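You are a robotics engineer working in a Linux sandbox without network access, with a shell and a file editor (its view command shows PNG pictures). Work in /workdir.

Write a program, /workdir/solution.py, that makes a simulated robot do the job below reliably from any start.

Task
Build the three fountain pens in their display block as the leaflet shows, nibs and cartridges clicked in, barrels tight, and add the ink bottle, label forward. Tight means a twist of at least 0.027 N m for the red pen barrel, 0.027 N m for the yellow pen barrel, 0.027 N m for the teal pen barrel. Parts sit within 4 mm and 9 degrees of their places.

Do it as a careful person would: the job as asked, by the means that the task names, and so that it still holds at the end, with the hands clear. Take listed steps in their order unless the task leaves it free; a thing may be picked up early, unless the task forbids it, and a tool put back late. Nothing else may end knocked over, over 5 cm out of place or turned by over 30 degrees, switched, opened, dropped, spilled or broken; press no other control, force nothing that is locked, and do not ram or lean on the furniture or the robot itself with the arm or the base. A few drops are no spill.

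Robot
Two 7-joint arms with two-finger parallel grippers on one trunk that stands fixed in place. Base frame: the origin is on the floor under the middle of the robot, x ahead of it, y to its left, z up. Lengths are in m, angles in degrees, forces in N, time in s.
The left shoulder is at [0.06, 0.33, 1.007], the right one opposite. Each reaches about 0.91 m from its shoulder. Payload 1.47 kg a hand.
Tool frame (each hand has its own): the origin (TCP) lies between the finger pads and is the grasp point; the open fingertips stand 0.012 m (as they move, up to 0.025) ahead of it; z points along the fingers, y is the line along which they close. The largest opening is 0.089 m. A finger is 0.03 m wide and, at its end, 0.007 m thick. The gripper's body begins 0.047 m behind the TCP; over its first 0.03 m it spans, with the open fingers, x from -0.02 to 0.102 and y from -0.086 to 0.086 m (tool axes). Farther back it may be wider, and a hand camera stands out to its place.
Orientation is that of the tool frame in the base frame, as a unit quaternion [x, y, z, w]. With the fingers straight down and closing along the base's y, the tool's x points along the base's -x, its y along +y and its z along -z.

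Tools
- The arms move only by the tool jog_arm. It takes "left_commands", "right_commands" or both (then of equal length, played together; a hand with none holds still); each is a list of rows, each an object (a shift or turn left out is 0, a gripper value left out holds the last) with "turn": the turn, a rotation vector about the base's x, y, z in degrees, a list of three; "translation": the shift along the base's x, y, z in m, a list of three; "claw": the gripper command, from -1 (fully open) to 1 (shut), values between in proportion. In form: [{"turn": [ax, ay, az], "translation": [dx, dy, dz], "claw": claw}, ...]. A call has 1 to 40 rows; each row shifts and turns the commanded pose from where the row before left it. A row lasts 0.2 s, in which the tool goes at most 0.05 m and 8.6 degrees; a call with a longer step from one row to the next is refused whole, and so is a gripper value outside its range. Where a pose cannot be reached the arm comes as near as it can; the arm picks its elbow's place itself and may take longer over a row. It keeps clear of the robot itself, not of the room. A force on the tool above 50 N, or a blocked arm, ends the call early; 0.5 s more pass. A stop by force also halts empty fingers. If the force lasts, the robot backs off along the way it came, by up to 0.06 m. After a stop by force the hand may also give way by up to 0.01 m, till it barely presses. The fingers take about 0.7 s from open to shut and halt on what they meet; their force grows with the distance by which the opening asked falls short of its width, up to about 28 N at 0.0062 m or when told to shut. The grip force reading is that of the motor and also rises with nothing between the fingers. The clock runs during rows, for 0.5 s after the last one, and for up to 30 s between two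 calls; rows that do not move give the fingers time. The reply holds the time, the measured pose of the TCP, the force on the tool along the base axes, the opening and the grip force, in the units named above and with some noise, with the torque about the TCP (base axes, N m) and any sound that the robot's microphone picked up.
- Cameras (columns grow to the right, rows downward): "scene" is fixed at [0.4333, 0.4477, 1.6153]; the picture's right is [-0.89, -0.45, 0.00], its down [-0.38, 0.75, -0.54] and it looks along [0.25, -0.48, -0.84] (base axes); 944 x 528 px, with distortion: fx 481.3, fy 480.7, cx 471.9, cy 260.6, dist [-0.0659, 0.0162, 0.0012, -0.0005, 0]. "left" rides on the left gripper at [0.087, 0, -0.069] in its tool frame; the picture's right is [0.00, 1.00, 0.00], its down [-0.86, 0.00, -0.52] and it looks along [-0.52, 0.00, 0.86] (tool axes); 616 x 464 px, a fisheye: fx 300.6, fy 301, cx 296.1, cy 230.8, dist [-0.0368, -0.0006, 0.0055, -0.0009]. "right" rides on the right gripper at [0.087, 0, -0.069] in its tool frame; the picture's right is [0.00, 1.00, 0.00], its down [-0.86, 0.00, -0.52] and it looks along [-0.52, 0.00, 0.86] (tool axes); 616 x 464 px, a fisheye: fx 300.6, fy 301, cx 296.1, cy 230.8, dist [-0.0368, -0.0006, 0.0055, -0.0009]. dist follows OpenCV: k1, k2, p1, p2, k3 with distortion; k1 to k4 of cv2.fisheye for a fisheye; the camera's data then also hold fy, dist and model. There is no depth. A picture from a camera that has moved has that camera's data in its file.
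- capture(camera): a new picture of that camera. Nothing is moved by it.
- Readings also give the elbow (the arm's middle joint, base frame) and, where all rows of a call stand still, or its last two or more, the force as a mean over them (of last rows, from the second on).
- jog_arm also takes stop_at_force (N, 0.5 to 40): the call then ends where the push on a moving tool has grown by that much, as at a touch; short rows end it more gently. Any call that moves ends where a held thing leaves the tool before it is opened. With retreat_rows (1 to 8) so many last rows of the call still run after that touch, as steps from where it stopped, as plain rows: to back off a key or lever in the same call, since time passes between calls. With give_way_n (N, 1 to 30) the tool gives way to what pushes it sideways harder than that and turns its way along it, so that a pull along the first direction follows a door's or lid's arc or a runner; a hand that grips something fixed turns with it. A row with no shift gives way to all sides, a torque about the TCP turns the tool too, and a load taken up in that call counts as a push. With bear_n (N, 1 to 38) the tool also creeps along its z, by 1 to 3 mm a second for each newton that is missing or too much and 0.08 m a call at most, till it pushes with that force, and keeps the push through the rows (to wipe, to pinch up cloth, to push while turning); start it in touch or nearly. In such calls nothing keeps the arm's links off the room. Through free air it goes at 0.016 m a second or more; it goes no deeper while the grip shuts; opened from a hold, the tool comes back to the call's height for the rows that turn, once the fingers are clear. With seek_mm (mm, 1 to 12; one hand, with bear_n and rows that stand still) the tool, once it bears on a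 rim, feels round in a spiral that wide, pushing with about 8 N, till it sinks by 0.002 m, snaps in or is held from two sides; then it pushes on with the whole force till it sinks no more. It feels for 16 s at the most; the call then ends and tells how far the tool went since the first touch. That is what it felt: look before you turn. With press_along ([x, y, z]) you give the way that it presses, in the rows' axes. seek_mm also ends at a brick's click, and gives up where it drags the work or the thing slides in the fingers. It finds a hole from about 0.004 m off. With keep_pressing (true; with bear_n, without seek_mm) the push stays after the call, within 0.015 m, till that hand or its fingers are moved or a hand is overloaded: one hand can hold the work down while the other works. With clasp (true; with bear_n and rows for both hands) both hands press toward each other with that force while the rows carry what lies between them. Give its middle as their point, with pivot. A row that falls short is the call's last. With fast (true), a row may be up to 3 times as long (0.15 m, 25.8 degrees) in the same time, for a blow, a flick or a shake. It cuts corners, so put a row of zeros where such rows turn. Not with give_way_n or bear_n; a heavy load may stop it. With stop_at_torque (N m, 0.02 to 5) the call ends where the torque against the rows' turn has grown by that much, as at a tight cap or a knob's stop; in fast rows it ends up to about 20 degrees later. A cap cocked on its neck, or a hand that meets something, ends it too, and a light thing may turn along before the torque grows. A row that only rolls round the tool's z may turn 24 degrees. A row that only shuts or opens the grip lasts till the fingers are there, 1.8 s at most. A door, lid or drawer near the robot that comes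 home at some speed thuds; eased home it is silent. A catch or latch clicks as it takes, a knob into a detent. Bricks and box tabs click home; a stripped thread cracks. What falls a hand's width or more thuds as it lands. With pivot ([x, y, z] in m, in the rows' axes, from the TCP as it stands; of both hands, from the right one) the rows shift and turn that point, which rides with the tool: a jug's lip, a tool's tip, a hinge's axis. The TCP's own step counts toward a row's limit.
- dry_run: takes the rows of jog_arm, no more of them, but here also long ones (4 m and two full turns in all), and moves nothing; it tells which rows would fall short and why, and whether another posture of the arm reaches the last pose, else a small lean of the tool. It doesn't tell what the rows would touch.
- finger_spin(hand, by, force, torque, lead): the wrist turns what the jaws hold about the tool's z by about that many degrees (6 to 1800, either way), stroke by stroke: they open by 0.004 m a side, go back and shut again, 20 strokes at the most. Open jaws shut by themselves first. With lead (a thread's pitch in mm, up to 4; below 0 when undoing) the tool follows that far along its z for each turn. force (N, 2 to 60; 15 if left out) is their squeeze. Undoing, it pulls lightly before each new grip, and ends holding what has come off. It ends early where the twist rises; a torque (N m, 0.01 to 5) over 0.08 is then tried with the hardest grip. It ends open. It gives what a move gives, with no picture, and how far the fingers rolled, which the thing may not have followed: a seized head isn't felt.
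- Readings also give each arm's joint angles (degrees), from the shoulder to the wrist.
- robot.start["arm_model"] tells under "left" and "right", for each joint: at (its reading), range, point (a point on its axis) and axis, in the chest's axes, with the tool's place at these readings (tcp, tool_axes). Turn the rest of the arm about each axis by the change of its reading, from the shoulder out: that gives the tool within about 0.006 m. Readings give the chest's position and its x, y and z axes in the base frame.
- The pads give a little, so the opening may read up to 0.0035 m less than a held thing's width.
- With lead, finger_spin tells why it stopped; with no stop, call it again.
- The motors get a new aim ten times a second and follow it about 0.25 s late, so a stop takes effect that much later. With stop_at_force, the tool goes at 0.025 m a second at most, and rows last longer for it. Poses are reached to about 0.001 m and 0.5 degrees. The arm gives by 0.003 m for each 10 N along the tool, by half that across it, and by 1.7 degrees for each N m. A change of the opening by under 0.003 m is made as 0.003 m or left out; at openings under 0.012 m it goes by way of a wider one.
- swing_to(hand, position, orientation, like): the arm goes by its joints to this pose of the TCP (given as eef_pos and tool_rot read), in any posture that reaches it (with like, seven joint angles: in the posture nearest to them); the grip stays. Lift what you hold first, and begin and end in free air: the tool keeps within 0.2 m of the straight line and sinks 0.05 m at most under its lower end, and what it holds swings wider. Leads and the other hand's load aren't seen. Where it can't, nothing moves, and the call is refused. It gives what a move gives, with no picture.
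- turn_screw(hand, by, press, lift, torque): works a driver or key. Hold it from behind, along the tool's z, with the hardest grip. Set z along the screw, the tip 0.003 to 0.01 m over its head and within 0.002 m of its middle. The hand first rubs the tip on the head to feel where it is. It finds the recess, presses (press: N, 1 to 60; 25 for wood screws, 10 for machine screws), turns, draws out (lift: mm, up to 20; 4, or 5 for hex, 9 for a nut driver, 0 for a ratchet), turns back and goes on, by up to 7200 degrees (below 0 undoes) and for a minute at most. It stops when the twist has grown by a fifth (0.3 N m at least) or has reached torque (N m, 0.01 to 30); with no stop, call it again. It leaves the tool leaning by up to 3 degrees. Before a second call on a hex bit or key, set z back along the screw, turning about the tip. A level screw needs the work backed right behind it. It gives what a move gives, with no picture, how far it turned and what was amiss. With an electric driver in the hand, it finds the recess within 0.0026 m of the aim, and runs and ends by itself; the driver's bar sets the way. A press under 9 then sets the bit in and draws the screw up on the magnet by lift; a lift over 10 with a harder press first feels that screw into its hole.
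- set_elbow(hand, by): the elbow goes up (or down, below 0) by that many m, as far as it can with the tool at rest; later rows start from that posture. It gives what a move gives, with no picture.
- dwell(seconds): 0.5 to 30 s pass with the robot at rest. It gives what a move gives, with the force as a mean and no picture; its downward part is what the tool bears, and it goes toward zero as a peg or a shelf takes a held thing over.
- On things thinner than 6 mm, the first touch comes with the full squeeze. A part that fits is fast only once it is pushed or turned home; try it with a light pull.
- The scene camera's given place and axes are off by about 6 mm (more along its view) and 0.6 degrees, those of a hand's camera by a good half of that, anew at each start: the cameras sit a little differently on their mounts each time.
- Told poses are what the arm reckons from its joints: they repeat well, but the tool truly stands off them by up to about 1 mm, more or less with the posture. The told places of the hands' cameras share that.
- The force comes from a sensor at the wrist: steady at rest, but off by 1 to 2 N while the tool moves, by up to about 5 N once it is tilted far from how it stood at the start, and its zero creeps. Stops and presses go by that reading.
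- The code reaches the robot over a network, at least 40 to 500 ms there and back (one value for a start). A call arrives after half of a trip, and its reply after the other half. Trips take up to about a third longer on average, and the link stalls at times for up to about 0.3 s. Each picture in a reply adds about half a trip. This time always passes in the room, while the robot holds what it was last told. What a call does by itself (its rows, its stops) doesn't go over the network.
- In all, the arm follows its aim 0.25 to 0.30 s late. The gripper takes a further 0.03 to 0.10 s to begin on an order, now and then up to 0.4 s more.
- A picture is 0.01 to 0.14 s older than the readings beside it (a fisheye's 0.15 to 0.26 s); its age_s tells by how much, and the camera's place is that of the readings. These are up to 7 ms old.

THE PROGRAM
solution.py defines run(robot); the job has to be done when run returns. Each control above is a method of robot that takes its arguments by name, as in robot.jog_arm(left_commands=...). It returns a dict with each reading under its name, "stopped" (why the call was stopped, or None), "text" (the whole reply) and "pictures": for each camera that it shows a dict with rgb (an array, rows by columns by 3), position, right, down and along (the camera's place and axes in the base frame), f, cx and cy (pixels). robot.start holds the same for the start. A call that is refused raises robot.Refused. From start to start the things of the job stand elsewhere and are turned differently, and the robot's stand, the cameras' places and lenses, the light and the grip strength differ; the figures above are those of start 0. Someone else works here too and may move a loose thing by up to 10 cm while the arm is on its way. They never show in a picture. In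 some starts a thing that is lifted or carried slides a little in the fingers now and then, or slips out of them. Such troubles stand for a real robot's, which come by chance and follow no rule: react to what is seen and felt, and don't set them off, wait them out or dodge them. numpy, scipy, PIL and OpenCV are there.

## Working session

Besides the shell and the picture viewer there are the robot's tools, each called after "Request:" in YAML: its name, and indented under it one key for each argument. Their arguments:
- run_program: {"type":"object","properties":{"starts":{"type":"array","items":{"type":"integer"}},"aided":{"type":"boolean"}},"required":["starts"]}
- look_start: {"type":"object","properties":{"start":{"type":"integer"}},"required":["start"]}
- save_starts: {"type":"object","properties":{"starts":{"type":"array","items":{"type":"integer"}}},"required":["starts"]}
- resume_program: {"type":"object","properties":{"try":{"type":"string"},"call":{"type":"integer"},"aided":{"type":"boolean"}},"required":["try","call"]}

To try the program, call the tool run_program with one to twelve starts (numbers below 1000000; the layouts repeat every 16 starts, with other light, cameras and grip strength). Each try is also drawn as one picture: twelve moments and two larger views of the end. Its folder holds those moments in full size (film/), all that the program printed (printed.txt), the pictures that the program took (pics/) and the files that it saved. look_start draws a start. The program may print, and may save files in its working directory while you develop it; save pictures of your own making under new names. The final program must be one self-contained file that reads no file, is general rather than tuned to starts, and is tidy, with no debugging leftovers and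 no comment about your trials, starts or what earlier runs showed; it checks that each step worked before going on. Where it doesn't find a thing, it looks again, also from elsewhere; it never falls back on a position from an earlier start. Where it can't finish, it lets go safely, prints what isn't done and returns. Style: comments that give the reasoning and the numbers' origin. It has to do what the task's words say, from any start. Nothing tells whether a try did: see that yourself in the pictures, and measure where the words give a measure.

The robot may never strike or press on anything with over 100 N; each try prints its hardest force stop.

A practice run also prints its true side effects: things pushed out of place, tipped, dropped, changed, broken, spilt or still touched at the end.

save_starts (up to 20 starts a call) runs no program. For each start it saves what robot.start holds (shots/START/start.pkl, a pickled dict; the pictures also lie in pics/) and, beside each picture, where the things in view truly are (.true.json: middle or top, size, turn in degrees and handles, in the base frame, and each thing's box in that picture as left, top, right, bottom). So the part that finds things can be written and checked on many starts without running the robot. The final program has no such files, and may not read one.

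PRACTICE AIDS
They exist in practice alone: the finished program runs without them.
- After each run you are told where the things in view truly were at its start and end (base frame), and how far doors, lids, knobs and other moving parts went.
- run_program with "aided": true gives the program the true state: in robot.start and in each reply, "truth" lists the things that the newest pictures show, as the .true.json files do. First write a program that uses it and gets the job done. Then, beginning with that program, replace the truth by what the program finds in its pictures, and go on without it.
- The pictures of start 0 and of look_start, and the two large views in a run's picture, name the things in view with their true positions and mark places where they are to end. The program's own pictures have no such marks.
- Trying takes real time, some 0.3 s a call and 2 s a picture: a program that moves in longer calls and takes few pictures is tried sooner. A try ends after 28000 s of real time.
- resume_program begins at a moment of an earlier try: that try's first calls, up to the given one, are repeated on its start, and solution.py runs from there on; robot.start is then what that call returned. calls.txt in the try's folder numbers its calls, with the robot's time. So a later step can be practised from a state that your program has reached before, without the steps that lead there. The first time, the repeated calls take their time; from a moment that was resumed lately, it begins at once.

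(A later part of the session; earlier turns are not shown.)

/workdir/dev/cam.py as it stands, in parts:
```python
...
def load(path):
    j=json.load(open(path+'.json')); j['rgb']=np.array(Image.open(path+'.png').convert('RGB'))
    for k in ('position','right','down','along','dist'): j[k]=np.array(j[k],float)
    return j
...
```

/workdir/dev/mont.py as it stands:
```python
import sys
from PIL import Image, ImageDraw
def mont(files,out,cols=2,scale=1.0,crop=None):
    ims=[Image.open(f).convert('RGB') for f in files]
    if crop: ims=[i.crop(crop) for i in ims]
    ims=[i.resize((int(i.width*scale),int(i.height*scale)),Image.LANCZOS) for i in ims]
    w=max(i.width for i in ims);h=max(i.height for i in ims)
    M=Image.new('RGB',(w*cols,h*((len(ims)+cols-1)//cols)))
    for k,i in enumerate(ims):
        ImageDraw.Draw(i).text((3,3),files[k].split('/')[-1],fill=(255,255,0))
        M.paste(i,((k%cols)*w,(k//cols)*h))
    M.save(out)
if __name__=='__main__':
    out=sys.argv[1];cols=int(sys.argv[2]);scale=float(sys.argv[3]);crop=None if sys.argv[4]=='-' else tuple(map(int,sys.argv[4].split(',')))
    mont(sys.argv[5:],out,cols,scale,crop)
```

View /tmp/m1.png

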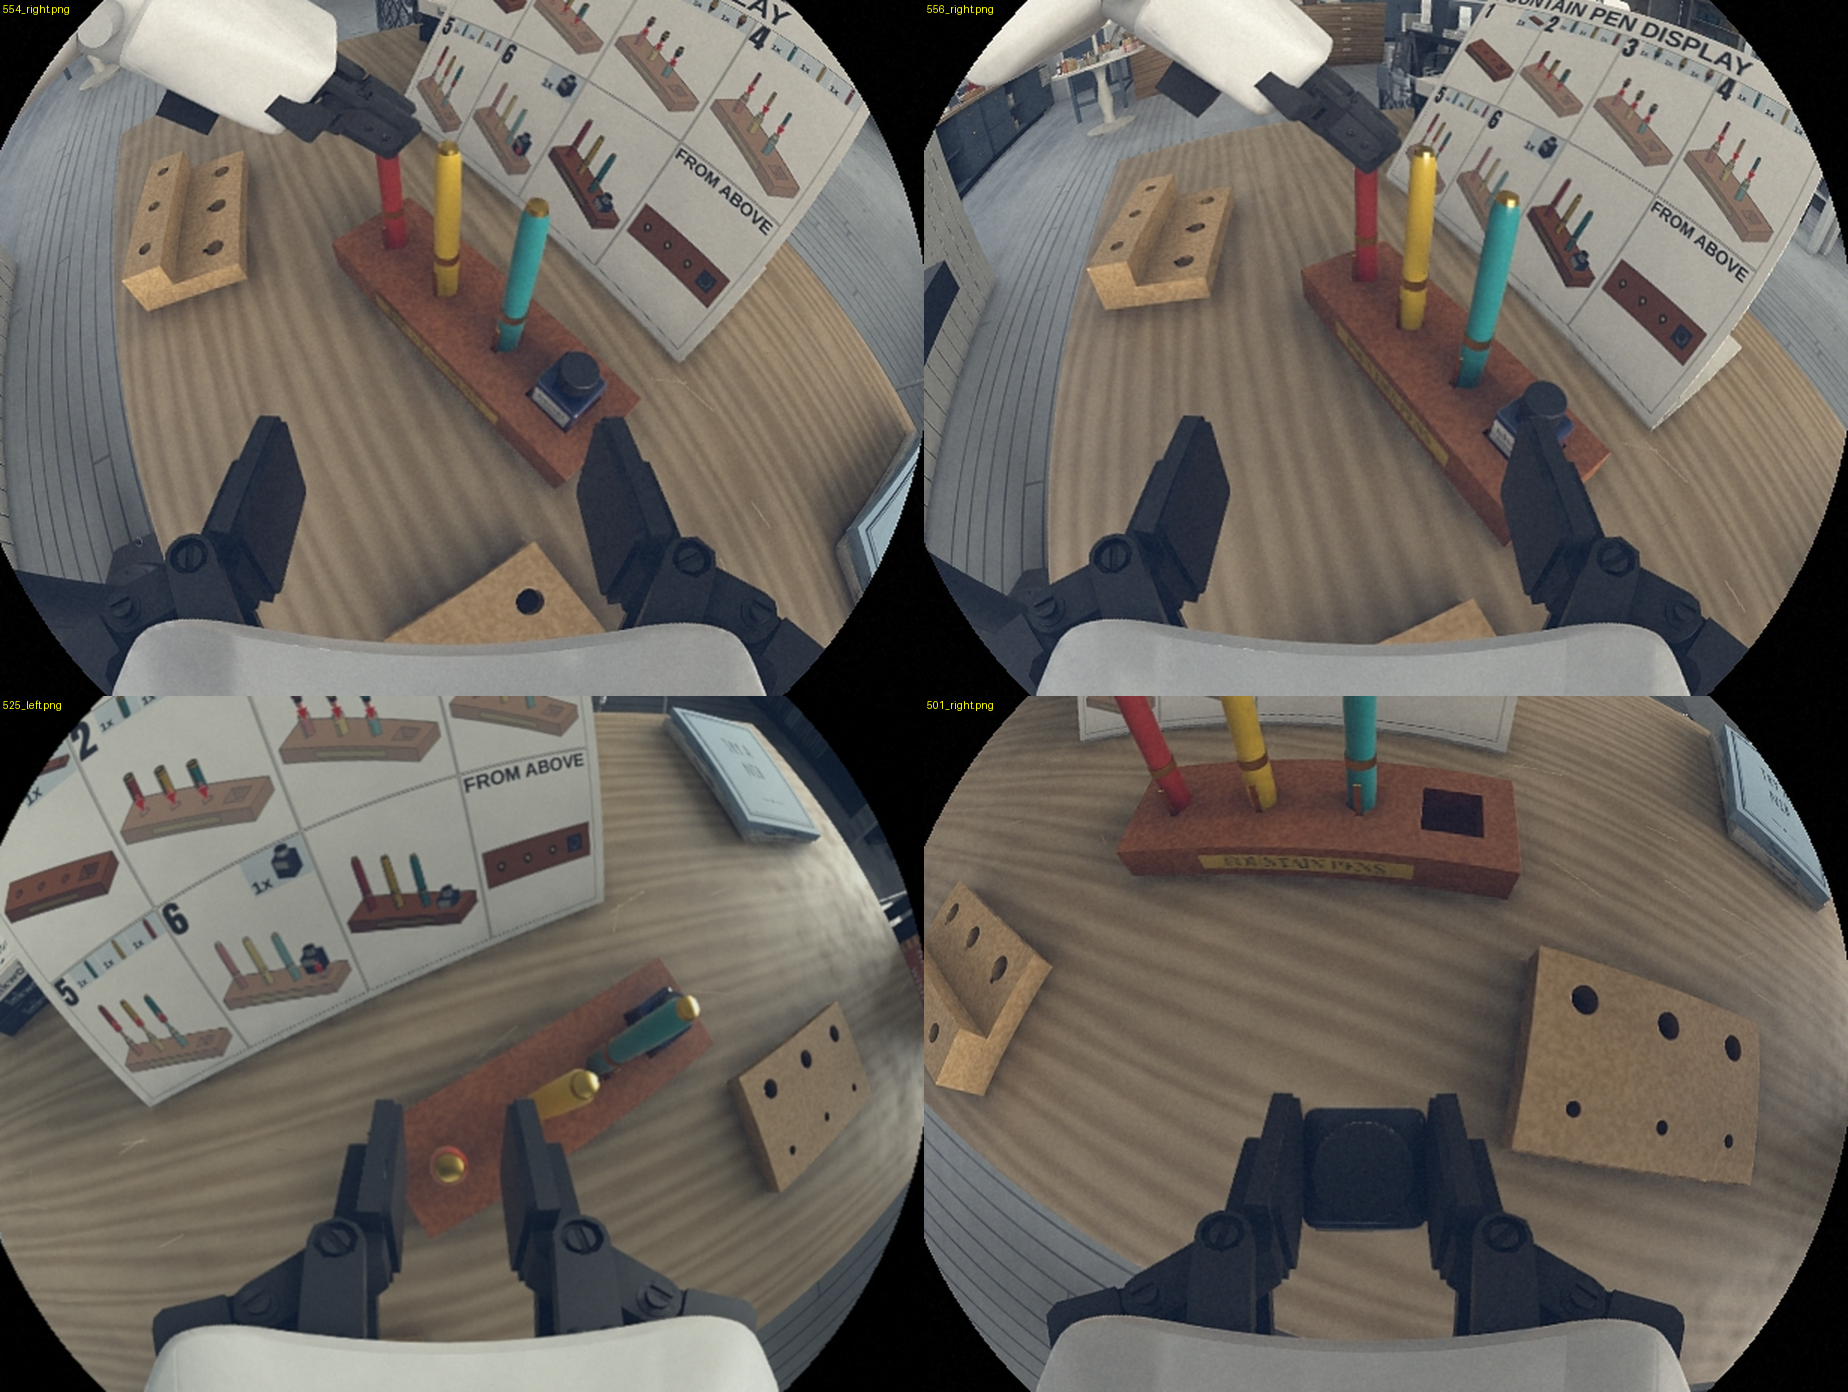

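```bash
cd /workdir; python3 - <<'E'
import json,numpy as np,collections
np.set_printoptions(precision=2,suppress=True)
acc=collections.defaultdict(list)
for s in range(16):
    T={};racks={}
    for c in ('scene','left','right'):
        for x in json.load(open(f'shots/{s}/pics/000_{c}.true.json'))['things']:
            if x['name']=='pen parts rack': racks['L' if x['centre'][1]>0 else 'R']=x
            else: T[x['name']]=x
    if s==0: print(racks, T['red pen cap'],T['red nib unit'],T['square ink bottle'],T['pen display block'],T.keys())
    for n,x in T.items():
        k='L' if n.endswith(('cap','nib unit')) else 'R' if n.endswith(('cartridge','barrel')) else None
        if k and k in racks:
            r=racks[k];a=np.radians(r['yaw']);u=np.array([np.cos(a),np.sin(a)]);v=np.array([-u[1],u[0]])
            d=np.array(x['centre'][:2])-r['centre'][:2];acc[n].append([d@u*1000,d@v*1000,x['yaw']-r['yaw']])
    print(s,[ (n,T[n]['centre'][:2],T[n]['yaw']) for n in ('pen display block','square ink bottle') if n in T],[(k,r['centre'][:2],r['yaw']) for k,r in racks.items()])
for n,v in sorted(acc.items(),key=lambda kv:kv[0].split(' ',1)[::-1]): print(n,len(v),np.mean(v,0),np.std(v,0))
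E
python3 dev/mont.py /tmp/m1.png 4 0.5 - $(for s in $(seq 0 15); do echo shots/$s/pics/000_scene.png; done)
```

```text
{'L': {'name': 'pen parts rack', 'centre': [0.684, 0.281, 0.765], 'size': [0.18, 0.11, 0.05], 'yaw': -105.0, 'tilt': 0, 'foot_top_z': [0.74, 0.79], 'box': [512, 253, 588, 318]}, 'R': {'name': 'pen parts rack', 'centre': [0.729, -0.275, 0.75], 'size': [0.18, 0.11, 0.02], 'yaw': -84.0, 'tilt': 0, 'foot_top_z': [0.74, 0.76], 'box': [243, 293, 356, 350]}} {'name': 'red pen cap', 'centre': [0.712, 0.273, 0.775], 'size': [0.017, 0.02, 0.062], 'yaw': -105.0, 'tilt': 0, 'foot_top_z': [0.744, 0.806], 'box': [539, 293, 559, 319]} {'name': 'red nib unit', 'centre': [0.637, 0.231, 0.785], 'size': [0.016, 0.016, 0.043], 'yaw': -105.0, 'tilt': 0, 'foot_top_z': [0.764, 0.807], 'box': [552, 279, 562, 292]} {'name': 'square ink bottle', 'centre': [0.578, -0.17, 0.77], 'size': [0.035, 0.035, 0.061], 'yaw': -58.0, 'tilt': 0, 'foot_top_z': [0.74, 0.801], 'box': [361, 237, 398, 283]} {'name': 'pen display block', 'centre': [0.775, 0.008, 0.756], 'size': [0.25, 0.08, 0.032], 'yaw': -94.0, 'tilt': 0, 'foot_top_z': [0.74, 0.772], 'box': [378, 305, 502, 362]} dict_keys(['pen display block', 'red pen cap', 'yellow pen cap', 'teal pen cap', 'square ink bottle', 'red nib unit', 'red ink cartridge', 'red pen barrel', 'yellow nib unit', 'yellow ink cartridge', 'yellow pen barrel', 'teal nib unit', 'teal ink cartridge', 'teal pen barrel'])
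0 [('pen display block', [0.775, 0.008], -94.0), ('square ink bottle', [0.578, -0.17], -58.0)] [('L', [0.684, 0.281], -105.0), ('R', [0.729, -0.275], -84.0)]
1 [('pen display block', [0.791, -0.009], -78.0), ('square ink bottle', [0.607, -0.105], -72.0)] [('R', [0.696, -0.254], -85.0)]
2 [('pen display block', [0.689, -0.001], -69.0), ('square ink bottle', [0.581, -0.23], -47.0)] []
3 [('pen display block', [0.739, 0.003], -63.0), ('square ink bottle', [0.555, -0.118], -89.0)] []
4 [('pen display block', [0.696, 0.024], -96.0), ('square ink bottle', [0.574, -0.187], -55.0)] []
5 [('pen display block', [0.792, 0.004], -102.0), ('square ink bottle', [0.575, -0.245], -49.0)] [('L', [0.607, 0.193], -71.0)]
6 [('pen display block', [0.767, -0.022], -113.0), ('square ink bottle', [0.57, -0.24], -80.0)] [('R', [0.74, -0.28], -68.0)]
7 [('pen display block', [0.777, -0.014], -102.0), ('square ink bottle', [0.6, -0.116], -96.0)] []
8 [('pen display block', [0.696, -0.015], -66.0), ('square ink bottle', [0.56, -0.081], -45.0)] []
9 [('pen display block', [0.723, 0.003], -78.0), ('square ink bottle', [0.562, -0.156], -38.0)] [('R', [0.703, -0.26], -88.0)]
10 [('pen display block', [0.696, -0.012], -97.0), ('square ink bottle', [0.55, -0.202], -77.0)] []
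11 [('pen display block', [0.749, -0.017], -93.0), ('square ink bottle', [0.572, -0.232], -86.0)] []
12 [('pen display block', [0.699, -0.007], -64.0), ('square ink bottle', [0.574, -0.195], -64.0)] [('R', [0.706, -0.292], -103.0), ('L', [0.736, 0.283], -89.0)]
13 [('pen display block', [0.711, -0.015], -85.0), ('square ink bottle', [0.586, -0.099], -78.0)] [('L', [0.684, 0.275], -61.0)]
14 [('pen display block', [0.773, 0.016], -113.0), ('square ink bottle', [0.548, -0.064], -80.0)] [('R', [0.736, -0.241], -109.0)]
15 [('pen display block', [0.762, -0.009], -65.0), ('square ink bottle', [0.586, -0.255], -70.0)] [('L', [0.594, 0.199], -94.0), ('R', [0.717, -0.262], -110.0)]
red ink cartridge 7 [ 59.83 -29.93   0.  ] [0.35 0.46 0.  ]
teal ink cartridge 7 [-60.27 -29.89   0.  ] [0.39 0.54 0.  ]
yellow ink cartridge 7 [ -0.22 -29.94   0.  ] [0.23 0.16 0.  ]
red nib unit 5 [ 60.03 -33.27   0.  ] [0.46 0.5  0.  ]
teal nib unit 5 [  0.11 -33.01   0.  ] [0.39 0.08 0.  ]
yellow nib unit 5 [-59.96 -32.85   0.  ] [0.36 0.4  0.  ]
red pen barrel 7 [-0.3  30.01  0.  ] [0.58 0.59 0.  ]
teal pen barrel 7 [-60.5   29.86   0.  ] [0.37 0.34 0.  ]
yellow pen barrel 7 [59.62 30.05  0.  ] [0.46 0.41 0.  ]
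red pen cap 5 [ 0.24 28.66  0.  ] [0.25 0.38 0.  ]
teal pen cap 5 [-59.51  28.83   0.  ] [0.22 0.23 0.  ]
yellow pen cap 5 [60.17 28.51  0.  ] [0.39 0.66 0.  ]
```

View /tmp/m1.png

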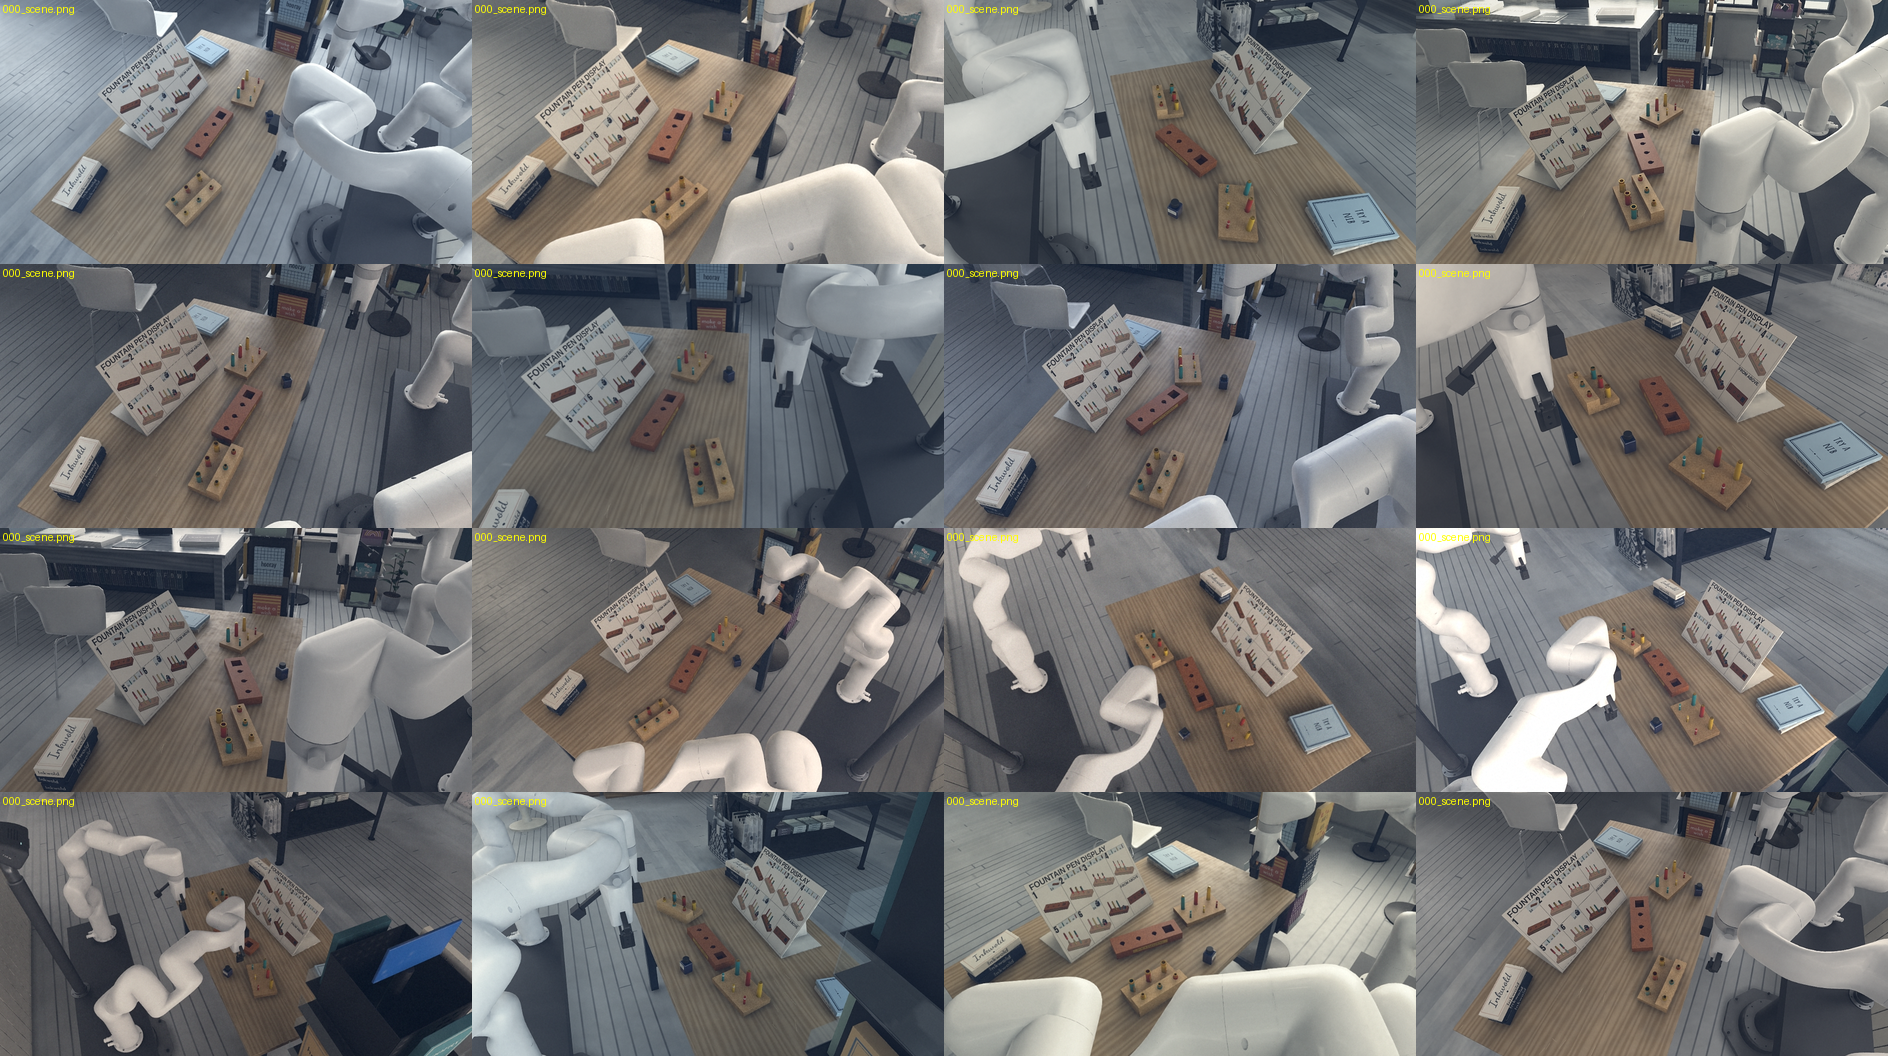

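```bash
mkdir -p /workdir/src; cd /workdir; cat > dev/gather.py <<'E'
import numpy as np, time, pickle
from scipy.spatial.transform import Rotation as Rot
np.set_printoptions(precision=4,suppress=True,linewidth=160)
UP=np.array([0,0,1.])
def heading(a): a=np.radians(a); return np.array([np.cos(a),np.sin(a),0])
def ori(a,t):
    f=heading(a);t=np.radians(t)
    z=np.sin(t)*f-np.cos(t)*UP;x=np.cos(t)*f+np.sin(t)*UP
    return Rot.from_matrix(np.array([x,np.cross(z,x),z]).T)
def claw(g): return float(np.clip(1-2*g/0.0888,-1,1))
def at(p,z): return np.array([p[0],p[1],z])
CORNER=np.array([-0.015,0,0.0243])
T={};LOG=[];NOTES=[]
def learn(r):
    for x in r['truth']:
        n=x['name'] if x['name']!='pen parts rack' else 'rackL' if x['size'][2]>0.04 else 'rackR'
        if n in T and n in('rackL','rackR','pen display block','square ink bottle') and np.linalg.norm(np.array(T[n]['centre'][:2])-x['centre'][:2])>0.003: note('MOVED',n,T[n]['centre'],x['centre'],T[n]['yaw'],x['yaw'])
        T[n]=x
def note(*a):
    s=' '.join(map(str,a));NOTES.append(s);print('NOTE',s)
class Arm:
    def __init__(s,rb,h):
        s.rb=rb;s.h=h;s.side=1 if h=='left' else -1;s.sh=np.array([0.06,0.33*s.side,1.007]);s.r=rb.start;s.sync()
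    def sync(s): s.cp,s.cR,s.owed=s.p,s.R,np.zeros(3)
    @property
    def R(s): return Rot.from_quat(s.r[s.h+'_tool_rot'])
    @property
    def p(s): return np.array(s.r[s.h+'_eef_pos'])+s.R.apply(CORNER)
    @property
    def F(s): return np.array(s.r[s.h+'_contact_force'])
    @property
    def M(s): return np.array(s.r[s.h+'_ft_torque'])
    @property
    def gap(s): return s.r[s.h+'_finger_gap']
    def az(s,p): return np.degrees(np.arctan2(p[1]-s.sh[1],p[0]-s.sh[0]))
    def stretch(s,p,a,t): return np.linalg.norm(np.array(p)+ori(a,t).apply(np.array([-0.076,0,-0.247])-CORNER)-s.sh)
    def rows(s,p,R=None,g=None,step=0.04,turn=8):
        R=s.cR if R is None else R;p=np.array(p,float)
        w=(R*s.cR.inv()).as_rotvec(degrees=True)
        n=int(max(1,np.ceil(np.linalg.norm(p-s.cp)/step-1e-6),np.ceil(np.linalg.norm(w)/turn-1e-6)))
        out=[];p0,R0=s.cp,s.cR;last=p0-R0.apply(CORNER)
        for k in range(1,n+1):
            tcp=p0+(p-p0)*k/n-(Rot.from_rotvec(w*k/n,degrees=True)*R0).apply(CORNER)
            d=tcp-last+s.owed;s.owed=d-d.round(4)
            out.append({'translation':list(d.round(4)),'turn':list(w/n)});last=tcp
        if g is not None: out[0]['claw']=claw(g)
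        s.cp,s.cR=p,R
        return out
    def run(s,rows,tag='',**k):
        t=time.time()
        for i in range(0,len(rows),40):
            s.r=r=s.rb.jog_arm(**{s.h+'_commands':rows[i:i+40]},**k)
            if r['stopped']: break
        extra=[l[:250] for l in r['text'].split('\n') if not l.startswith(('left_','right_','clock','chest','left joints','right joints')) and 'changed by as much' not in l]
        print(tag,s.h[0],r['clock'],'p',s.p,'e',((s.p-s.cp)*1000).round(1),'er',(s.R*s.cR.inv()).as_rotvec(degrees=True).round(1),'F',s.F,'M',s.M,'g',s.gap,r[s.h+'_grasp_force'],'q',np.round(r[s.h+'_joint angles']).astype(int),'STOP' if r['stopped'] else '',extra or '')
        if extra and extra!=['heard: snap']: note(tag,r['clock'],extra)
        return r
    def free(s,rows,tag):
        r=s.run(rows,tag)
        if np.linalg.norm(s.p-s.cp)>0.003: note('RESYNC',tag,r['clock']);s.sync()
        else:
            s.cp=s.cp+0.3*(s.p-s.cp);s.cR=Rot.from_rotvec(0.3*(s.R*s.cR.inv()).as_rotvec())*s.cR
        return r
    def go(s,p,R=None,g=None,step=0.04,tag='go'): return s.free(s.rows(p,R,g,step),tag)
    def over(s,p,R,g=None,z=0,pre=[]):
        z=max(s.cp[2],p[2],z)
        rows=pre+(s.rows(at(s.cp,z),step=0.03)+[{}] if z>s.cp[2]+0.003 else [])
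        rows+=s.rows(at(p,z),R,g)
        if z>p[2]+0.001: rows+=[{}]+s.rows(p,step=0.03)
        return s.free(rows,'over')
    def feel(s,z,f=3,step=0.004):
        r=s.run(s.rows(at(s.cp,z),step=step),'feel',stop_at_force=f)
        if r['stopped']: s.cp=at(s.cp,s.p[2]-0.0005)
        return bool(r['stopped'])
    def grip(s,g): s.run([{'claw':claw(g)}],'grip')
    def look(s,label,*names):
        r=s.rb.capture(camera=s.h);learn(r)
        LOG.append(dict(label=label,hand=s.h,p=s.p,R=s.R.as_quat(),gap=s.gap,truth=dict(T),seen=[x['name'] for x in r['truth']]))
        for n in names:
            x=T[n];print('   T',n,x['centre'],x['yaw'],x['tilt'],x['foot_top_z'],'rel',((np.array(x['centre'])-s.p)*1000).round(1))
    def park(s):
        p=np.array([0.56,0.3*s.side,0.97])
        if np.linalg.norm(s.cp-p)>0.01: s.over(p,ori(0,35))
def xy(n):
    x=T[n];return np.array([*x['centre'][:2],0])+(0.0015*heading(x['yaw']+90) if n.endswith('cap') else 0)
def hole(u): return xy('pen display block')+u*heading(T['pen display block']['yaw'])
def next_try(tried,reach,spread):
    g=np.stack(np.meshgrid(*[np.arange(-0.004,0.0041,0.0002)]*2),-1).reshape(-1,2)
    p=np.exp(-(g**2).sum(1)/2/spread**2)
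    for t in tried: p*=1-0.8*np.exp(-((g-t)**2).sum(1)/2/reach**2)
    return np.array([*g[p.argmax()],0])
def peck(a,c,zgoal,zin,reach):
    tried=[]
    while a.feel(zgoal,2.5) and a.p[2]>zin:
        tried.append((a.p-c)[:2])
        if len(tried)>25: note('PECK FAILED');return False
        z=a.p[2];a.free(a.rows(at(a.cp,z+0.003))+[{}]+a.rows(at(c+next_try(tried,reach,0.001),z+0.0025)),'peck')
    note('pecks',len(tried));return True
def click(a,az):
    p0=a.p;f=heading(az)
    for i in range(9):
        drift=at(a.p-p0,0)
        r=a.run(a.rows(a.cp-drift*0.7-0.006*UP-0.001*f,step=0.003),'push')
        if 'snap' in r['text'] or a.F[2]>24: break
    note('click','snap' in r['text'],i,a.F[2])
    a.run(a.rows(at(p0,a.p[2]+0.0003),step=0.006),'ease')
def run(robot):
    try: job(robot)
    except Exception as e:
        import traceback;note('EXC',traceback.format_exc())
    pickle.dump(LOG,open('log.pkl','wb'))
    print(' '*1500);print(len(NOTES),'notes')
def job(robot):
    learn(robot.start)
    L,Rt=Arm(robot,'left'),Arm(robot,'right')
    for a in (L,Rt):
        for like in ([5,-9,0,125,0,44,0],a.r[a.h+'_joint angles'][:6]+[0]):
            try:
                a.r=robot.swing_to(hand=a.h,position=[0.56,0.28*a.side,1.02],orientation=list(ori(-5*a.side,20).as_quat()),like=like);break
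            except robot.Refused as e: note('REFUSED',a.h,e)
        a.sync();a.park();a.look('park')
    U={'red':-0.09,'yellow':-0.03,'teal':0.03}
    def calibrate(a):
        B=hole(0);az=a.az(B)
        for d,t,back in ((-40,45,0.07),(0,30,0.08),(40,45,0.07)):
            a.over(at(B-back*heading(az+d),0.85 if a is L else 0.87),ori(az+d,t),0.03,z=0.87);a.look('calib')
    for kind,a,zg,foot,ztop,ztrans,order in (('pen cap',L,0.790,0.744,0.772,0.865,('teal','yellow','red')),('nib unit',L,0.797,0.764,0.812,0.875,('teal','yellow','red')),
            ('ink cartridge',Rt,0.773,0.745,0.829,0.90,('red','yellow','teal')),('pen barrel',Rt,0.793,0.745,0.860,0.92,('red','yellow','teal'))):
        (Rt if a is L else L).park()
        if kind in('pen cap','ink cartridge'): calibrate(a)
        for col in order:
            n=col+' '+kind;note('=====',n);H=hole(U[col]);by=T['pen display block']['yaw']
            hold=zg-foot;zh=ztop+hold+0.008;dyaw=T['rackL']['yaw']-by
            best=None
            for t in range(30,61):
                for d in sorted(range(-24,25,3),key=abs):
                    az=a.az(H)+d;az0=az+dyaw if a is L else a.az(xy(n))
                    if not best and max(a.stretch(at(H,zh),az,t),a.stretch(at(H,zh-0.04),az,t),a.stretch(at(xy(n),zg),az0,t))<0.63: best=az,az0,t
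            az,az0,t=best;print('pose',best)
            a.over(at(xy(n)-0.07*heading(az0),0.845),ori(az0,t),0.03,z=ztrans);a.look('pick '+n,n)
            P=xy(n);a.over(at(P,T[n]['foot_top_z'][1]+0.006),ori(az0,t))
            a.look('above '+n,n)
            if np.linalg.norm(xy(n)-P)>0.003: note('LATE MOVE',n);a.over(at(xy(n),0.84),ori(az0,t))
            a.feel(zg,4,0.005);a.grip(0);p0=a.p;c0=np.array(T[n]['centre'])
            pre=a.rows(at(a.cp,zg+0.03),step=0.012)
            a.over(at(H-0.07*heading(az),zh),ori(az,t),z=ztrans,pre=pre);a.look('place '+n,n)
            x=T[n];note('held',a.gap,'slide',round((x['foot_top_z'][0]-a.p[2]-foot+p0[2])*1000,1),'tilt',x['tilt'],'off',((xy(n)-a.p)[:2]*1000).round(1),'yaw',x['yaw']-by)
            if a.gap<0.004: note('LOST',n);robot.capture(camera='scene');a.park();a.look('lost');return
            hold=a.p[2]-x['foot_top_z'][0]
            c=hole(U[col])-at(xy(n)-a.p,0)
            a.go(at(c,zh),step=0.02)
            if kind=='pen cap':
                for k in range(8):
                    if not a.feel(0.752+hold,4) or a.p[2]<0.755+hold: break
                    if a.p[2]>0.761+hold: a.run(a.rows(at(a.p,a.p[2]+0.0005)),'comply');continue
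                    b=a.cp-0.003*UP-0.0006*heading(az);rows=a.rows(b,step=0.002)
                    for d in (3,6,0,-3,-6,0): rows+=a.rows(b,ori(az+d,t))+[{}]
                    a.run(rows,'twist')
                note('cap tries',k)
            elif kind=='nib unit':
                if not peck(a,c,0.788+hold,0.792+hold,0.001): return
                click(a,az)
            elif kind=='ink cartridge':
                if not peck(a,c,0.8245+hold,0.8265+hold,0.001): return
                click(a,az)
            else:
                if not peck(a,c,0.822+hold,0.826+hold,0.0005): return
            a.over(at(H-0.07*heading(az),max(ztrans,zh)),ori(az,t),pre=[{'claw':claw(0.03)}]);a.look('done '+n,n)
            note('end',T[n]['foot_top_z'],T[n]['yaw']-by)
    a=Rt;n='square ink bottle';note('=====',n)
    t=45;az0=T[n]['yaw']+90
    a.over(at(xy(n)-0.07*heading(az0),0.845),ori(az0,t),0.06,z=0.92);a.look('pick '+n,n)
    az0=T[n]['yaw']+90
    a.over(at(xy(n),0.81),ori(az0,t));a.look('above '+n,n)
    if np.linalg.norm((xy(n)-a.p)[:2])>0.004: note('LATE MOVE',n);az0=T[n]['yaw']+90;a.over(at(xy(n),0.81),ori(az0,t),z=0.85)
    a.feel(0.766,4,0.005);a.grip(0)
    az=T['pen display block']['yaw']+90;H=hole(0.085)
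    a.over(at(H-0.08*heading(az),0.815),ori(az,t),z=0.83);a.look('place '+n,n)
    x=T[n];note('held',a.gap,'hold',a.p[2]-x['foot_top_z'][0],'tilt',x['tilt'],'off',((xy(n)-a.p)[:2]*1000).round(1))
    if a.gap<0.004 or x['foot_top_z'][0]<0.76: note('LOST',n);return
    hold=a.p[2]-x['foot_top_z'][0];c=hole(0.085)-at(xy(n)-a.p,0)
    a.go(at(c,0.778+hold),step=0.02)
    peck(a,c,0.750+hold,0.755+hold,0.0008)
    a.over(at(H-0.08*heading(az),0.85),ori(az,t),pre=[{'claw':claw(0.043)}]);a.look('done '+n,n)
    a.park();a.look('park')
E
cp dev/gather.py solution.py
```

```text
(no output)
```

Request:
run_program:
  starts: [2,3,6,14]
  aided: true

```text
start 2: the program ran to its end; ended at 306 s after 206 calls; force stops 0; side effects: none; picture: runs/022_start2/film.png
truly, at the start (base frame, m): pen display block middle [0.689, -0.001, 0.756], turned -69.0 degrees; red pen cap middle [0.737, 0.28, 0.775], turned -98.0 degrees; yellow pen cap middle [0.729, 0.22, 0.775], turned -98.0 degrees; teal pen cap middle [0.745, 0.339, 0.775], turned -98.0 degrees; square ink bottle middle [0.581, -0.23, 0.77], turned -47.0 degrees; red nib unit middle [0.668, 0.229, 0.785], turned -98.0 degrees; red ink cartridge middle [0.704, -0.331, 0.769], turned -114.0 degrees; red pen barrel middle [0.784, -0.301, 0.785], turned -114.0 degrees; yellow nib unit middle [0.684, 0.348, 0.785], turned -98.0 degrees; yellow ink cartridge middle [0.729, -0.276, 0.769], turned -114.0 degrees; yellow pen barrel middle [0.759, -0.356, 0.785], turned -114.0 degrees; teal nib unit middle [0.676, 0.288, 0.785], turned -98.0 degrees; teal ink cartridge middle [0.753, -0.222, 0.769], turned -114.0 degrees; teal pen barrel middle [0.808, -0.246, 0.785], turned -114.0 degrees
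truly, at the end (base frame, m): pen display block middle [0.689, -0.001, 0.756], turned -69.0 degrees; red pen cap middle [0.655, 0.082, 0.781], turned -67.0 degrees; yellow pen cap middle [0.676, 0.026, 0.781], turned -70.0 degrees; teal pen cap middle [0.699, -0.03, 0.781], turned -71.0 degrees; square ink bottle middle [0.72, -0.08, 0.78], turned -69.0 degrees; red nib unit middle [0.657, 0.083, 0.808], turned -68.0 degrees; red ink cartridge middle [0.657, 0.083, 0.836], turned -78.0 degrees; red pen barrel middle [0.657, 0.083, 0.863], turned -82.0 degrees; yellow nib unit middle [0.678, 0.027, 0.808], turned -69.0 degrees; yellow ink cartridge middle [0.678, 0.027, 0.836], turned -89.0 degrees; yellow pen barrel middle [0.678, 0.027, 0.863], turned -82.0 degrees; teal nib unit middle [0.7, -0.029, 0.808], turned -69.0 degrees; teal ink cartridge middle [0.7, -0.029, 0.836], turned -98.0 degrees; teal pen barrel middle [0.7, -0.029, 0.863], turned -95.0 degrees; pen parts rack middle [0.709, 0.284, 0.765], turned -98.0 degrees; pen parts rack middle [0.756, -0.289, 0.75], turned -114.0 degrees
bottle [0.644, -0.109, 0.819] -69.0 0 [0.789, 0.85] rel [-1.1 -0.1  4.5]
NOTE held 0.0348 hold 0.02548959999680178 tilt 0 off [-1.1 -0.1]
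go r 298.7 p [ 0.7205 -0.0802  0.8034] e [-0.1  0.1 -0.1] er [-0.1  0.1  0.1] F [ 0.   0.1 -0.6] M [-0.06 -0.01  0.06] g 0.0348 27.7 q [ 20  39   1 109   2 -13  -2]  
feel r 300.8 p [ 0.7205 -0.0799  0.7758] e [0.  0.4 0.3] er [-0.1 -0.1  0.1] F [ 0.  -0.3  0.2] M [-0.03  0.07  0.1 ] g 0.0348 27.7 q [ 20  43   1 108   2 -16  -2]  
NOTE pecks 0
over r 303.2 p [ 0.6446 -0.1097  0.8504] e [-0.2 -0.7  0.4] er [-0.1  0.   0. ] F [ 0.1 -0.1  0.2] M [-0.03  0.    0.05] g 0.0432 0.1 q [ 19  21   2 130   2 -16  -2]  
NOTE MOVED square ink bottle [0.644, -0.109, 0.819] [0.72, -0.08, 0.78] -69.0 -69.0
   T square ink bottle [0.72, -0.08, 0.78] -69.0 0 [0.75, 0.811] rel [ 75.4  29.7 -70.4]
over r 306.2 p [ 0.5598 -0.2995  0.9701] e [-0.2  0.5  0.1] er [ 0.3 -0.3 -0. ] F [-0.1 -0.1  0.8] M [0.01 0.04 0.03] g 0.0432 0.0 q [ 11 -15  -7 142 -11  18  13]  
                                                                                                                                                                                                                                                                                                                                                                                                                                                                                                                                                                                                                                                                                                                                                                                                                                                                                                                                                                                                                                                                                                                                                                                                                                                                                                                                                                                                                                                                                                                                                            
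59 notes

start 3: the program ran to its end; ended at 333 s after 208 calls; force stops 0; side effects: none; picture: runs/022_start3/film.png
truly, at the start (base frame, m): pen display block middle [0.739, 0.003, 0.756], turned -63.0 degrees; red pen cap middle [0.726, 0.285, 0.775], turned -57.0 degrees; yellow pen cap middle [0.759, 0.235, 0.775], turned -57.0 degrees; teal pen cap middle [0.694, 0.335, 0.775], turned -57.0 degrees; square ink bottle middle [0.555, -0.118, 0.77], turned -89.0 degrees; red nib unit middle [0.707, 0.201, 0.785], turned -57.0 degrees; red ink cartridge middle [0.67, -0.33, 0.769], turned -120.0 degrees; red pen barrel middle [0.752, -0.308, 0.785], turned -120.0 degrees; yellow nib unit middle [0.642, 0.302, 0.785], turned -57.0 degrees; yellow ink cartridge middle [0.7, -0.278, 0.769], turned -120.0 degrees; yellow pen barrel middle [0.722, -0.36, 0.785], turned -120.0 degrees; teal nib unit middle [0.674, 0.252, 0.785], turned -57.0 degrees; teal ink cartridge middle [0.729, -0.226, 0.769], turned -120.0 degrees; teal pen barrel middle [0.781, -0.256, 0.785], turned -120.0 degrees; pack of birthday cards middle [0.566, -0.87, 0.95], turned -90.0 degrees; pack of birthday cards middle [0.7, -0.737, 1.197], turned 180.0 degrees
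truly, at the end (base frame, m): pen display block middle [0.739, 0.003, 0.756], turned -63.0 degrees; red pen cap middle [0.697, 0.083, 0.781], turned -64.0 degrees; yellow pen cap middle [0.724, 0.029, 0.781], turned -65.0 degrees; teal pen cap middle [0.751, -0.024, 0.781], turned -65.0 degrees; square ink bottle middle [0.777, -0.073, 0.78], turned -63.0 degrees; red nib unit middle [0.698, 0.083, 0.808], turned -63.0 degrees; red ink cartridge middle [0.698, 0.083, 0.836], turned -62.0 degrees; red pen barrel middle [0.698, 0.083, 0.863], turned -100.0 degrees; yellow nib unit middle [0.725, 0.03, 0.808], turned -64.0 degrees; yellow ink cartridge middle [0.725, 0.03, 0.836], turned -98.0 degrees; yellow pen barrel middle [0.725, 0.03, 0.863], turned -89.0 degrees; teal nib unit middle [0.753, -0.024, 0.808], turned -63.0 degrees; teal ink cartridge middle [0.753, -0.024, 0.836], turned -109.0 degrees; teal pen barrel middle [0.753, -0.024, 0.863], turned -114.0 degrees; pen parts rack middle [0.702, 0.269, 0.765], turned -57.0 degrees; pen parts rack middle [0.726, -0.293, 0.75], turned -120.0 degrees
 0 [0.789, 0.85] rel [0.1 1.1 4.9]
NOTE held 0.0348 hold 0.0261021861466455 tilt 0 off [0.1 1.1]
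go r 322.3 p [ 0.7768 -0.073   0.8049] e [-0.6  0.8  0.8] er [ 0.   0.  -0.1] F [ 0.7  0.  -1.2] M [ 0.03  0.03 -0.01] g 0.0348 28.2 q [-149  -68  134   53  -98  -40  125]  
feel r 325.9 p [ 0.7772 -0.0735  0.7761] e [-0.   0.1  0. ] er [ 0.   0.  -0.1] F [ 0.5  0.5 -0.2] M [ 0.01  0.04 -0.05] g 0.0348 27.5 q [-149  -69  136   56  -94  -37  119] STOP 
NOTE pecks 0
over r 329.0 p [ 0.7066 -0.1094  0.8495] e [ 0.3 -0.4 -0.5] er [-0.   0.  -0.1] F [ 0.6  0.2 -0.2] M [ 0.    0.02 -0.03] g 0.0431 0.0 q [-140  -44  136   93  -88  -35   95]  
NOTE MOVED square ink bottle [0.707, -0.108, 0.82] [0.777, -0.073, 0.78] -63.0 -63.0
   T square ink bottle [0.777, -0.073, 0.78] -63.0 0 [0.75, 0.811] rel [ 70.4  36.4 -69.5]
over r 332.6 p [ 0.5599 -0.3003  0.9695] e [-0.1 -0.3 -0.5] er [ 0.  -0.2  0.4] F [ 0.8  0.1 -0.1] M [ 0.02  0.08 -0.04] g 0.0431 0.1 q [-103  -23   87  112 -134  -41  143]  
                                                                                                                                                                                                                                                                                                                                                                                                                                                                                                                                                                                                                                                                                                                                                                                                                                                                                                                                                                                                                                                                                                                                                                                                                                                                                                                                                                                                                                                                                                                                                            
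59 notes

start 6: the program ran to its end; ended at 371 s after 266 calls; force stops 0; side effects: none; picture: runs/022_start6/film.png
truly, at the start (base frame, m): pen display block middle [0.767, -0.022, 0.756], turned -113.0 degrees; red pen cap middle [0.685, 0.245, 0.775], turned -91.0 degrees; yellow pen cap middle [0.684, 0.185, 0.775], turned -91.0 degrees; teal pen cap middle [0.686, 0.305, 0.775], turned -91.0 degrees; square ink bottle middle [0.57, -0.24, 0.77], turned -80.0 degrees; red nib unit middle [0.622, 0.186, 0.785], turned -91.0 degrees; red ink cartridge middle [0.735, -0.347, 0.769], turned -68.0 degrees; red pen barrel middle [0.768, -0.268, 0.785], turned -68.0 degrees; yellow nib unit middle [0.624, 0.306, 0.785], turned -91.0 degrees; yellow ink cartridge middle [0.712, -0.291, 0.769], turned -68.0 degrees; yellow pen barrel middle [0.79, -0.324, 0.785], turned -68.0 degrees; teal nib unit middle [0.623, 0.246, 0.785], turned -91.0 degrees; teal ink cartridge middle [0.69, -0.235, 0.769], turned -68.0 degrees; teal pen barrel middle [0.745, -0.213, 0.785], turned -68.0 degrees; pen parts rack middle [0.74, -0.28, 0.75], turned -68.0 degrees
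truly, at the end (base frame, m): pen display block middle [0.767, -0.022, 0.756], turned -113.0 degrees; red pen cap middle [0.801, 0.062, 0.781], turned -115.0 degrees; yellow pen cap middle [0.795, 0.027, 0.78], turned 115.0 degrees; teal pen cap middle [0.754, -0.049, 0.781], turned -111.0 degrees; square ink bottle middle [0.735, -0.1, 0.78], turned -113.0 degrees; red nib unit middle [0.802, 0.062, 0.808], turned -114.0 degrees; red ink cartridge middle [0.802, 0.062, 0.836], turned -39.0 degrees; red pen barrel middle [0.802, 0.062, 0.863], turned -45.0 degrees; yellow nib unit middle [0.876, -0.021, 0.747], turned 37.0 degrees; yellow ink cartridge middle [0.644, 0.141, 0.744], turned -105.0 degrees; yellow pen barrel middle [0.909, -0.042, 0.748], turned 164.0 degrees; teal nib unit middle [0.755, -0.05, 0.808], turned -113.0 degrees; teal ink cartridge middle [0.755, -0.05, 0.836], turned -55.0 degrees; teal pen barrel middle [0.755, -0.05, 0.863], turned -56.0 degrees; pen parts rack middle [0.74, -0.28, 0.75], turned -68.0 degrees; pen parts rack middle [0.656, 0.246, 0.765], turned -91.0 degrees
nd 0.0 degrees)', 'stops so far: 1']
NOTE over 369.7 ['right hand out of reach, approached as far as the arm can: row 4 (row 4: joint 3 at its end (1 is at the shoulder); short by 0.025 m and 0.0 degrees)', 'stops so far: 1']
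NOTE RESYNC over 369.7
NOTE MOVED square ink bottle [0.661, -0.069, 0.82] [0.735, -0.1, 0.78] -113.0 -113.0
   T square ink bottle [0.735, -0.1, 0.78] -113.0 0 [0.75, 0.811] rel [  5.1   1.9 -66. ]
over r 370.6 p [ 0.7283 -0.1023  0.8593] e [ 168.3  197.7 -110.7] er [ -0.7 -10.3 -21.5] F [ 0.7 -0.1  1.2] M [0.04 0.16 0.  ] g 0.0431 0.1 q [-146  -71  176   27  142  -58 -111]  ['right hand out of reach, approached as far as the arm can: row 1 (row 1: joint 3 at its end (1 is at the shoulder); short by 0.011 m and 0.0 degrees)', 'stops so far: 1']
NOTE over 370.6 ['right hand out of reach, approached as far as the arm can: row 1 (row 1: joint 3 at its end (1 is at the shoulder); short by 0.011 m and 0.0 degrees)', 'stops so far: 1']
NOTE RESYNC over 370.6
                                                                                                                                                                                                                                                                                                                                                                                                                                                                                                                                                                                                                                                                                                                                                                                                                                                                                                                                                                                                                                                                                                                                                                                                                                                                                                                                                                                                                                                                                                                                                            
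195 notes

start 14: the program ran to its end; ended at 354 s after 227 calls; force stops 0; side effects: none; picture: runs/022_start14/film.png
truly, at the start (base frame, m): pen display block middle [0.773, 0.016, 0.756], turned -113.0 degrees; red pen cap middle [0.628, 0.145, 0.775], turned -100.0 degrees; yellow pen cap middle [0.617, 0.086, 0.775], turned -100.0 degrees; teal pen cap middle [0.638, 0.204, 0.775], turned -100.0 degrees; square ink bottle middle [0.548, -0.064, 0.77], turned -80.0 degrees; red nib unit middle [0.557, 0.097, 0.785], turned -100.0 degrees; red ink cartridge middle [0.689, -0.288, 0.769], turned -109.0 degrees; red pen barrel middle [0.765, -0.25, 0.785], turned -109.0 degrees; yellow nib unit middle [0.578, 0.215, 0.785], turned -100.0 degrees; yellow ink cartridge middle [0.708, -0.231, 0.769], turned -109.0 degrees; yellow pen barrel middle [0.746, -0.307, 0.785], turned -109.0 degrees; teal nib unit middle [0.567, 0.156, 0.785], turned -100.0 degrees; teal ink cartridge middle [0.727, -0.174, 0.769], turned -109.0 degrees; teal pen barrel middle [0.784, -0.193, 0.785], turned -109.0 degrees; pen parts rack middle [0.736, -0.241, 0.75], turned -109.0 degrees; pack of birthday cards middle [0.7, -0.737, 0.95], turned 180.0 degrees
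truly, at the end (base frame, m): pen display block middle [0.773, 0.016, 0.756], turned -113.0 degrees; red pen cap middle [0.807, 0.1, 0.781], turned -116.0 degrees; yellow pen cap middle [0.783, 0.045, 0.781], turned -112.0 degrees; teal pen cap middle [0.76, -0.011, 0.781], turned -112.0 degrees; square ink bottle middle [0.74, -0.062, 0.78], turned -113.0 degrees; red nib unit middle [0.808, 0.099, 0.808], turned -118.0 degrees; red ink cartridge middle [0.808, 0.099, 0.836], turned -80.0 degrees; red pen barrel middle [0.808, 0.099, 0.863], turned -81.0 degrees; yellow nib unit middle [0.785, 0.044, 0.808], turned -113.0 degrees; yellow ink cartridge middle [0.785, 0.044, 0.836], turned -90.0 degrees; yellow pen barrel middle [0.785, 0.044, 0.863], turned -81.0 degrees; teal nib unit middle [0.761, -0.011, 0.808], turned -112.0 degrees; teal ink cartridge middle [0.761, -0.011, 0.836], turned -98.0 degrees; teal pen barrel middle [0.761, -0.011, 0.863], turned -95.0 degrees; pen parts rack middle [0.6, 0.15, 0.765], turned -100.0 degrees; pen parts rack middle [0.736, -0.241, 0.75], turned -109.0 degrees
uare ink bottle [0.666, -0.032, 0.819] -113.0 0 [0.789, 0.85] rel [ 0.6 -1.5  3.8]
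NOTE held 0.0347 hold 0.02620722295296607 tilt 0 off [ 0.6 -1.5]
go r 344.9 p [ 0.7392 -0.0613  0.8033] e [ 0.  -0.5 -0.9] er [ 0.1 -0.   0. ] F [ 0.7 -0.5 -1. ] M [0.03 0.05 0.03] g 0.0347 28.0 q [ 33  46  -6  84 -60  35  99]  
feel r 347.0 p [ 0.7389 -0.0617  0.7763] e [-0.3 -0.8  0.1] er [ 0. -0.  0.] F [ 0.5 -0.3 -0.9] M [0.03 0.08 0.02] g 0.0347 28.2 q [ 33  49  -7  84 -61  33 102]  
NOTE pecks 0
over r 349.4 p [ 0.6663 -0.0308  0.8503] e [0.1 0.1 0.3] er [ 0.2 -0.1  0.1] F [ 0.5 -0.3 -0.4] M [0.01 0.01 0.03] g 0.0432 0.0 q [ 39  33  -5  97 -60  40 103]  
NOTE MOVED square ink bottle [0.666, -0.032, 0.819] [0.74, -0.062, 0.78] -113.0 -113.0
   T square ink bottle [0.74, -0.062, 0.78] -113.0 0 [0.75, 0.811] rel [ 73.7 -31.2 -70.3]
over r 353.7 p [ 0.5612 -0.3     0.9713] e [1.2 0.  1.3] er [ 0.1 -0.  -0.2] F [ 0.5 -0.1 -0.2] M [0.01 0.04 0.02] g 0.0432 0.2 q [ 25 -16 -22 141 -21  19  20]  
                                                                                                                                                                                                                                                                                                                                                                                                                                                                                                                                                                                                                                                                                                                                                                                                                                                                                                                                                                                                                                                                                                                                                                                                                                                                                                                                                                                                                                                                                                                                                     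       
59 notes
```

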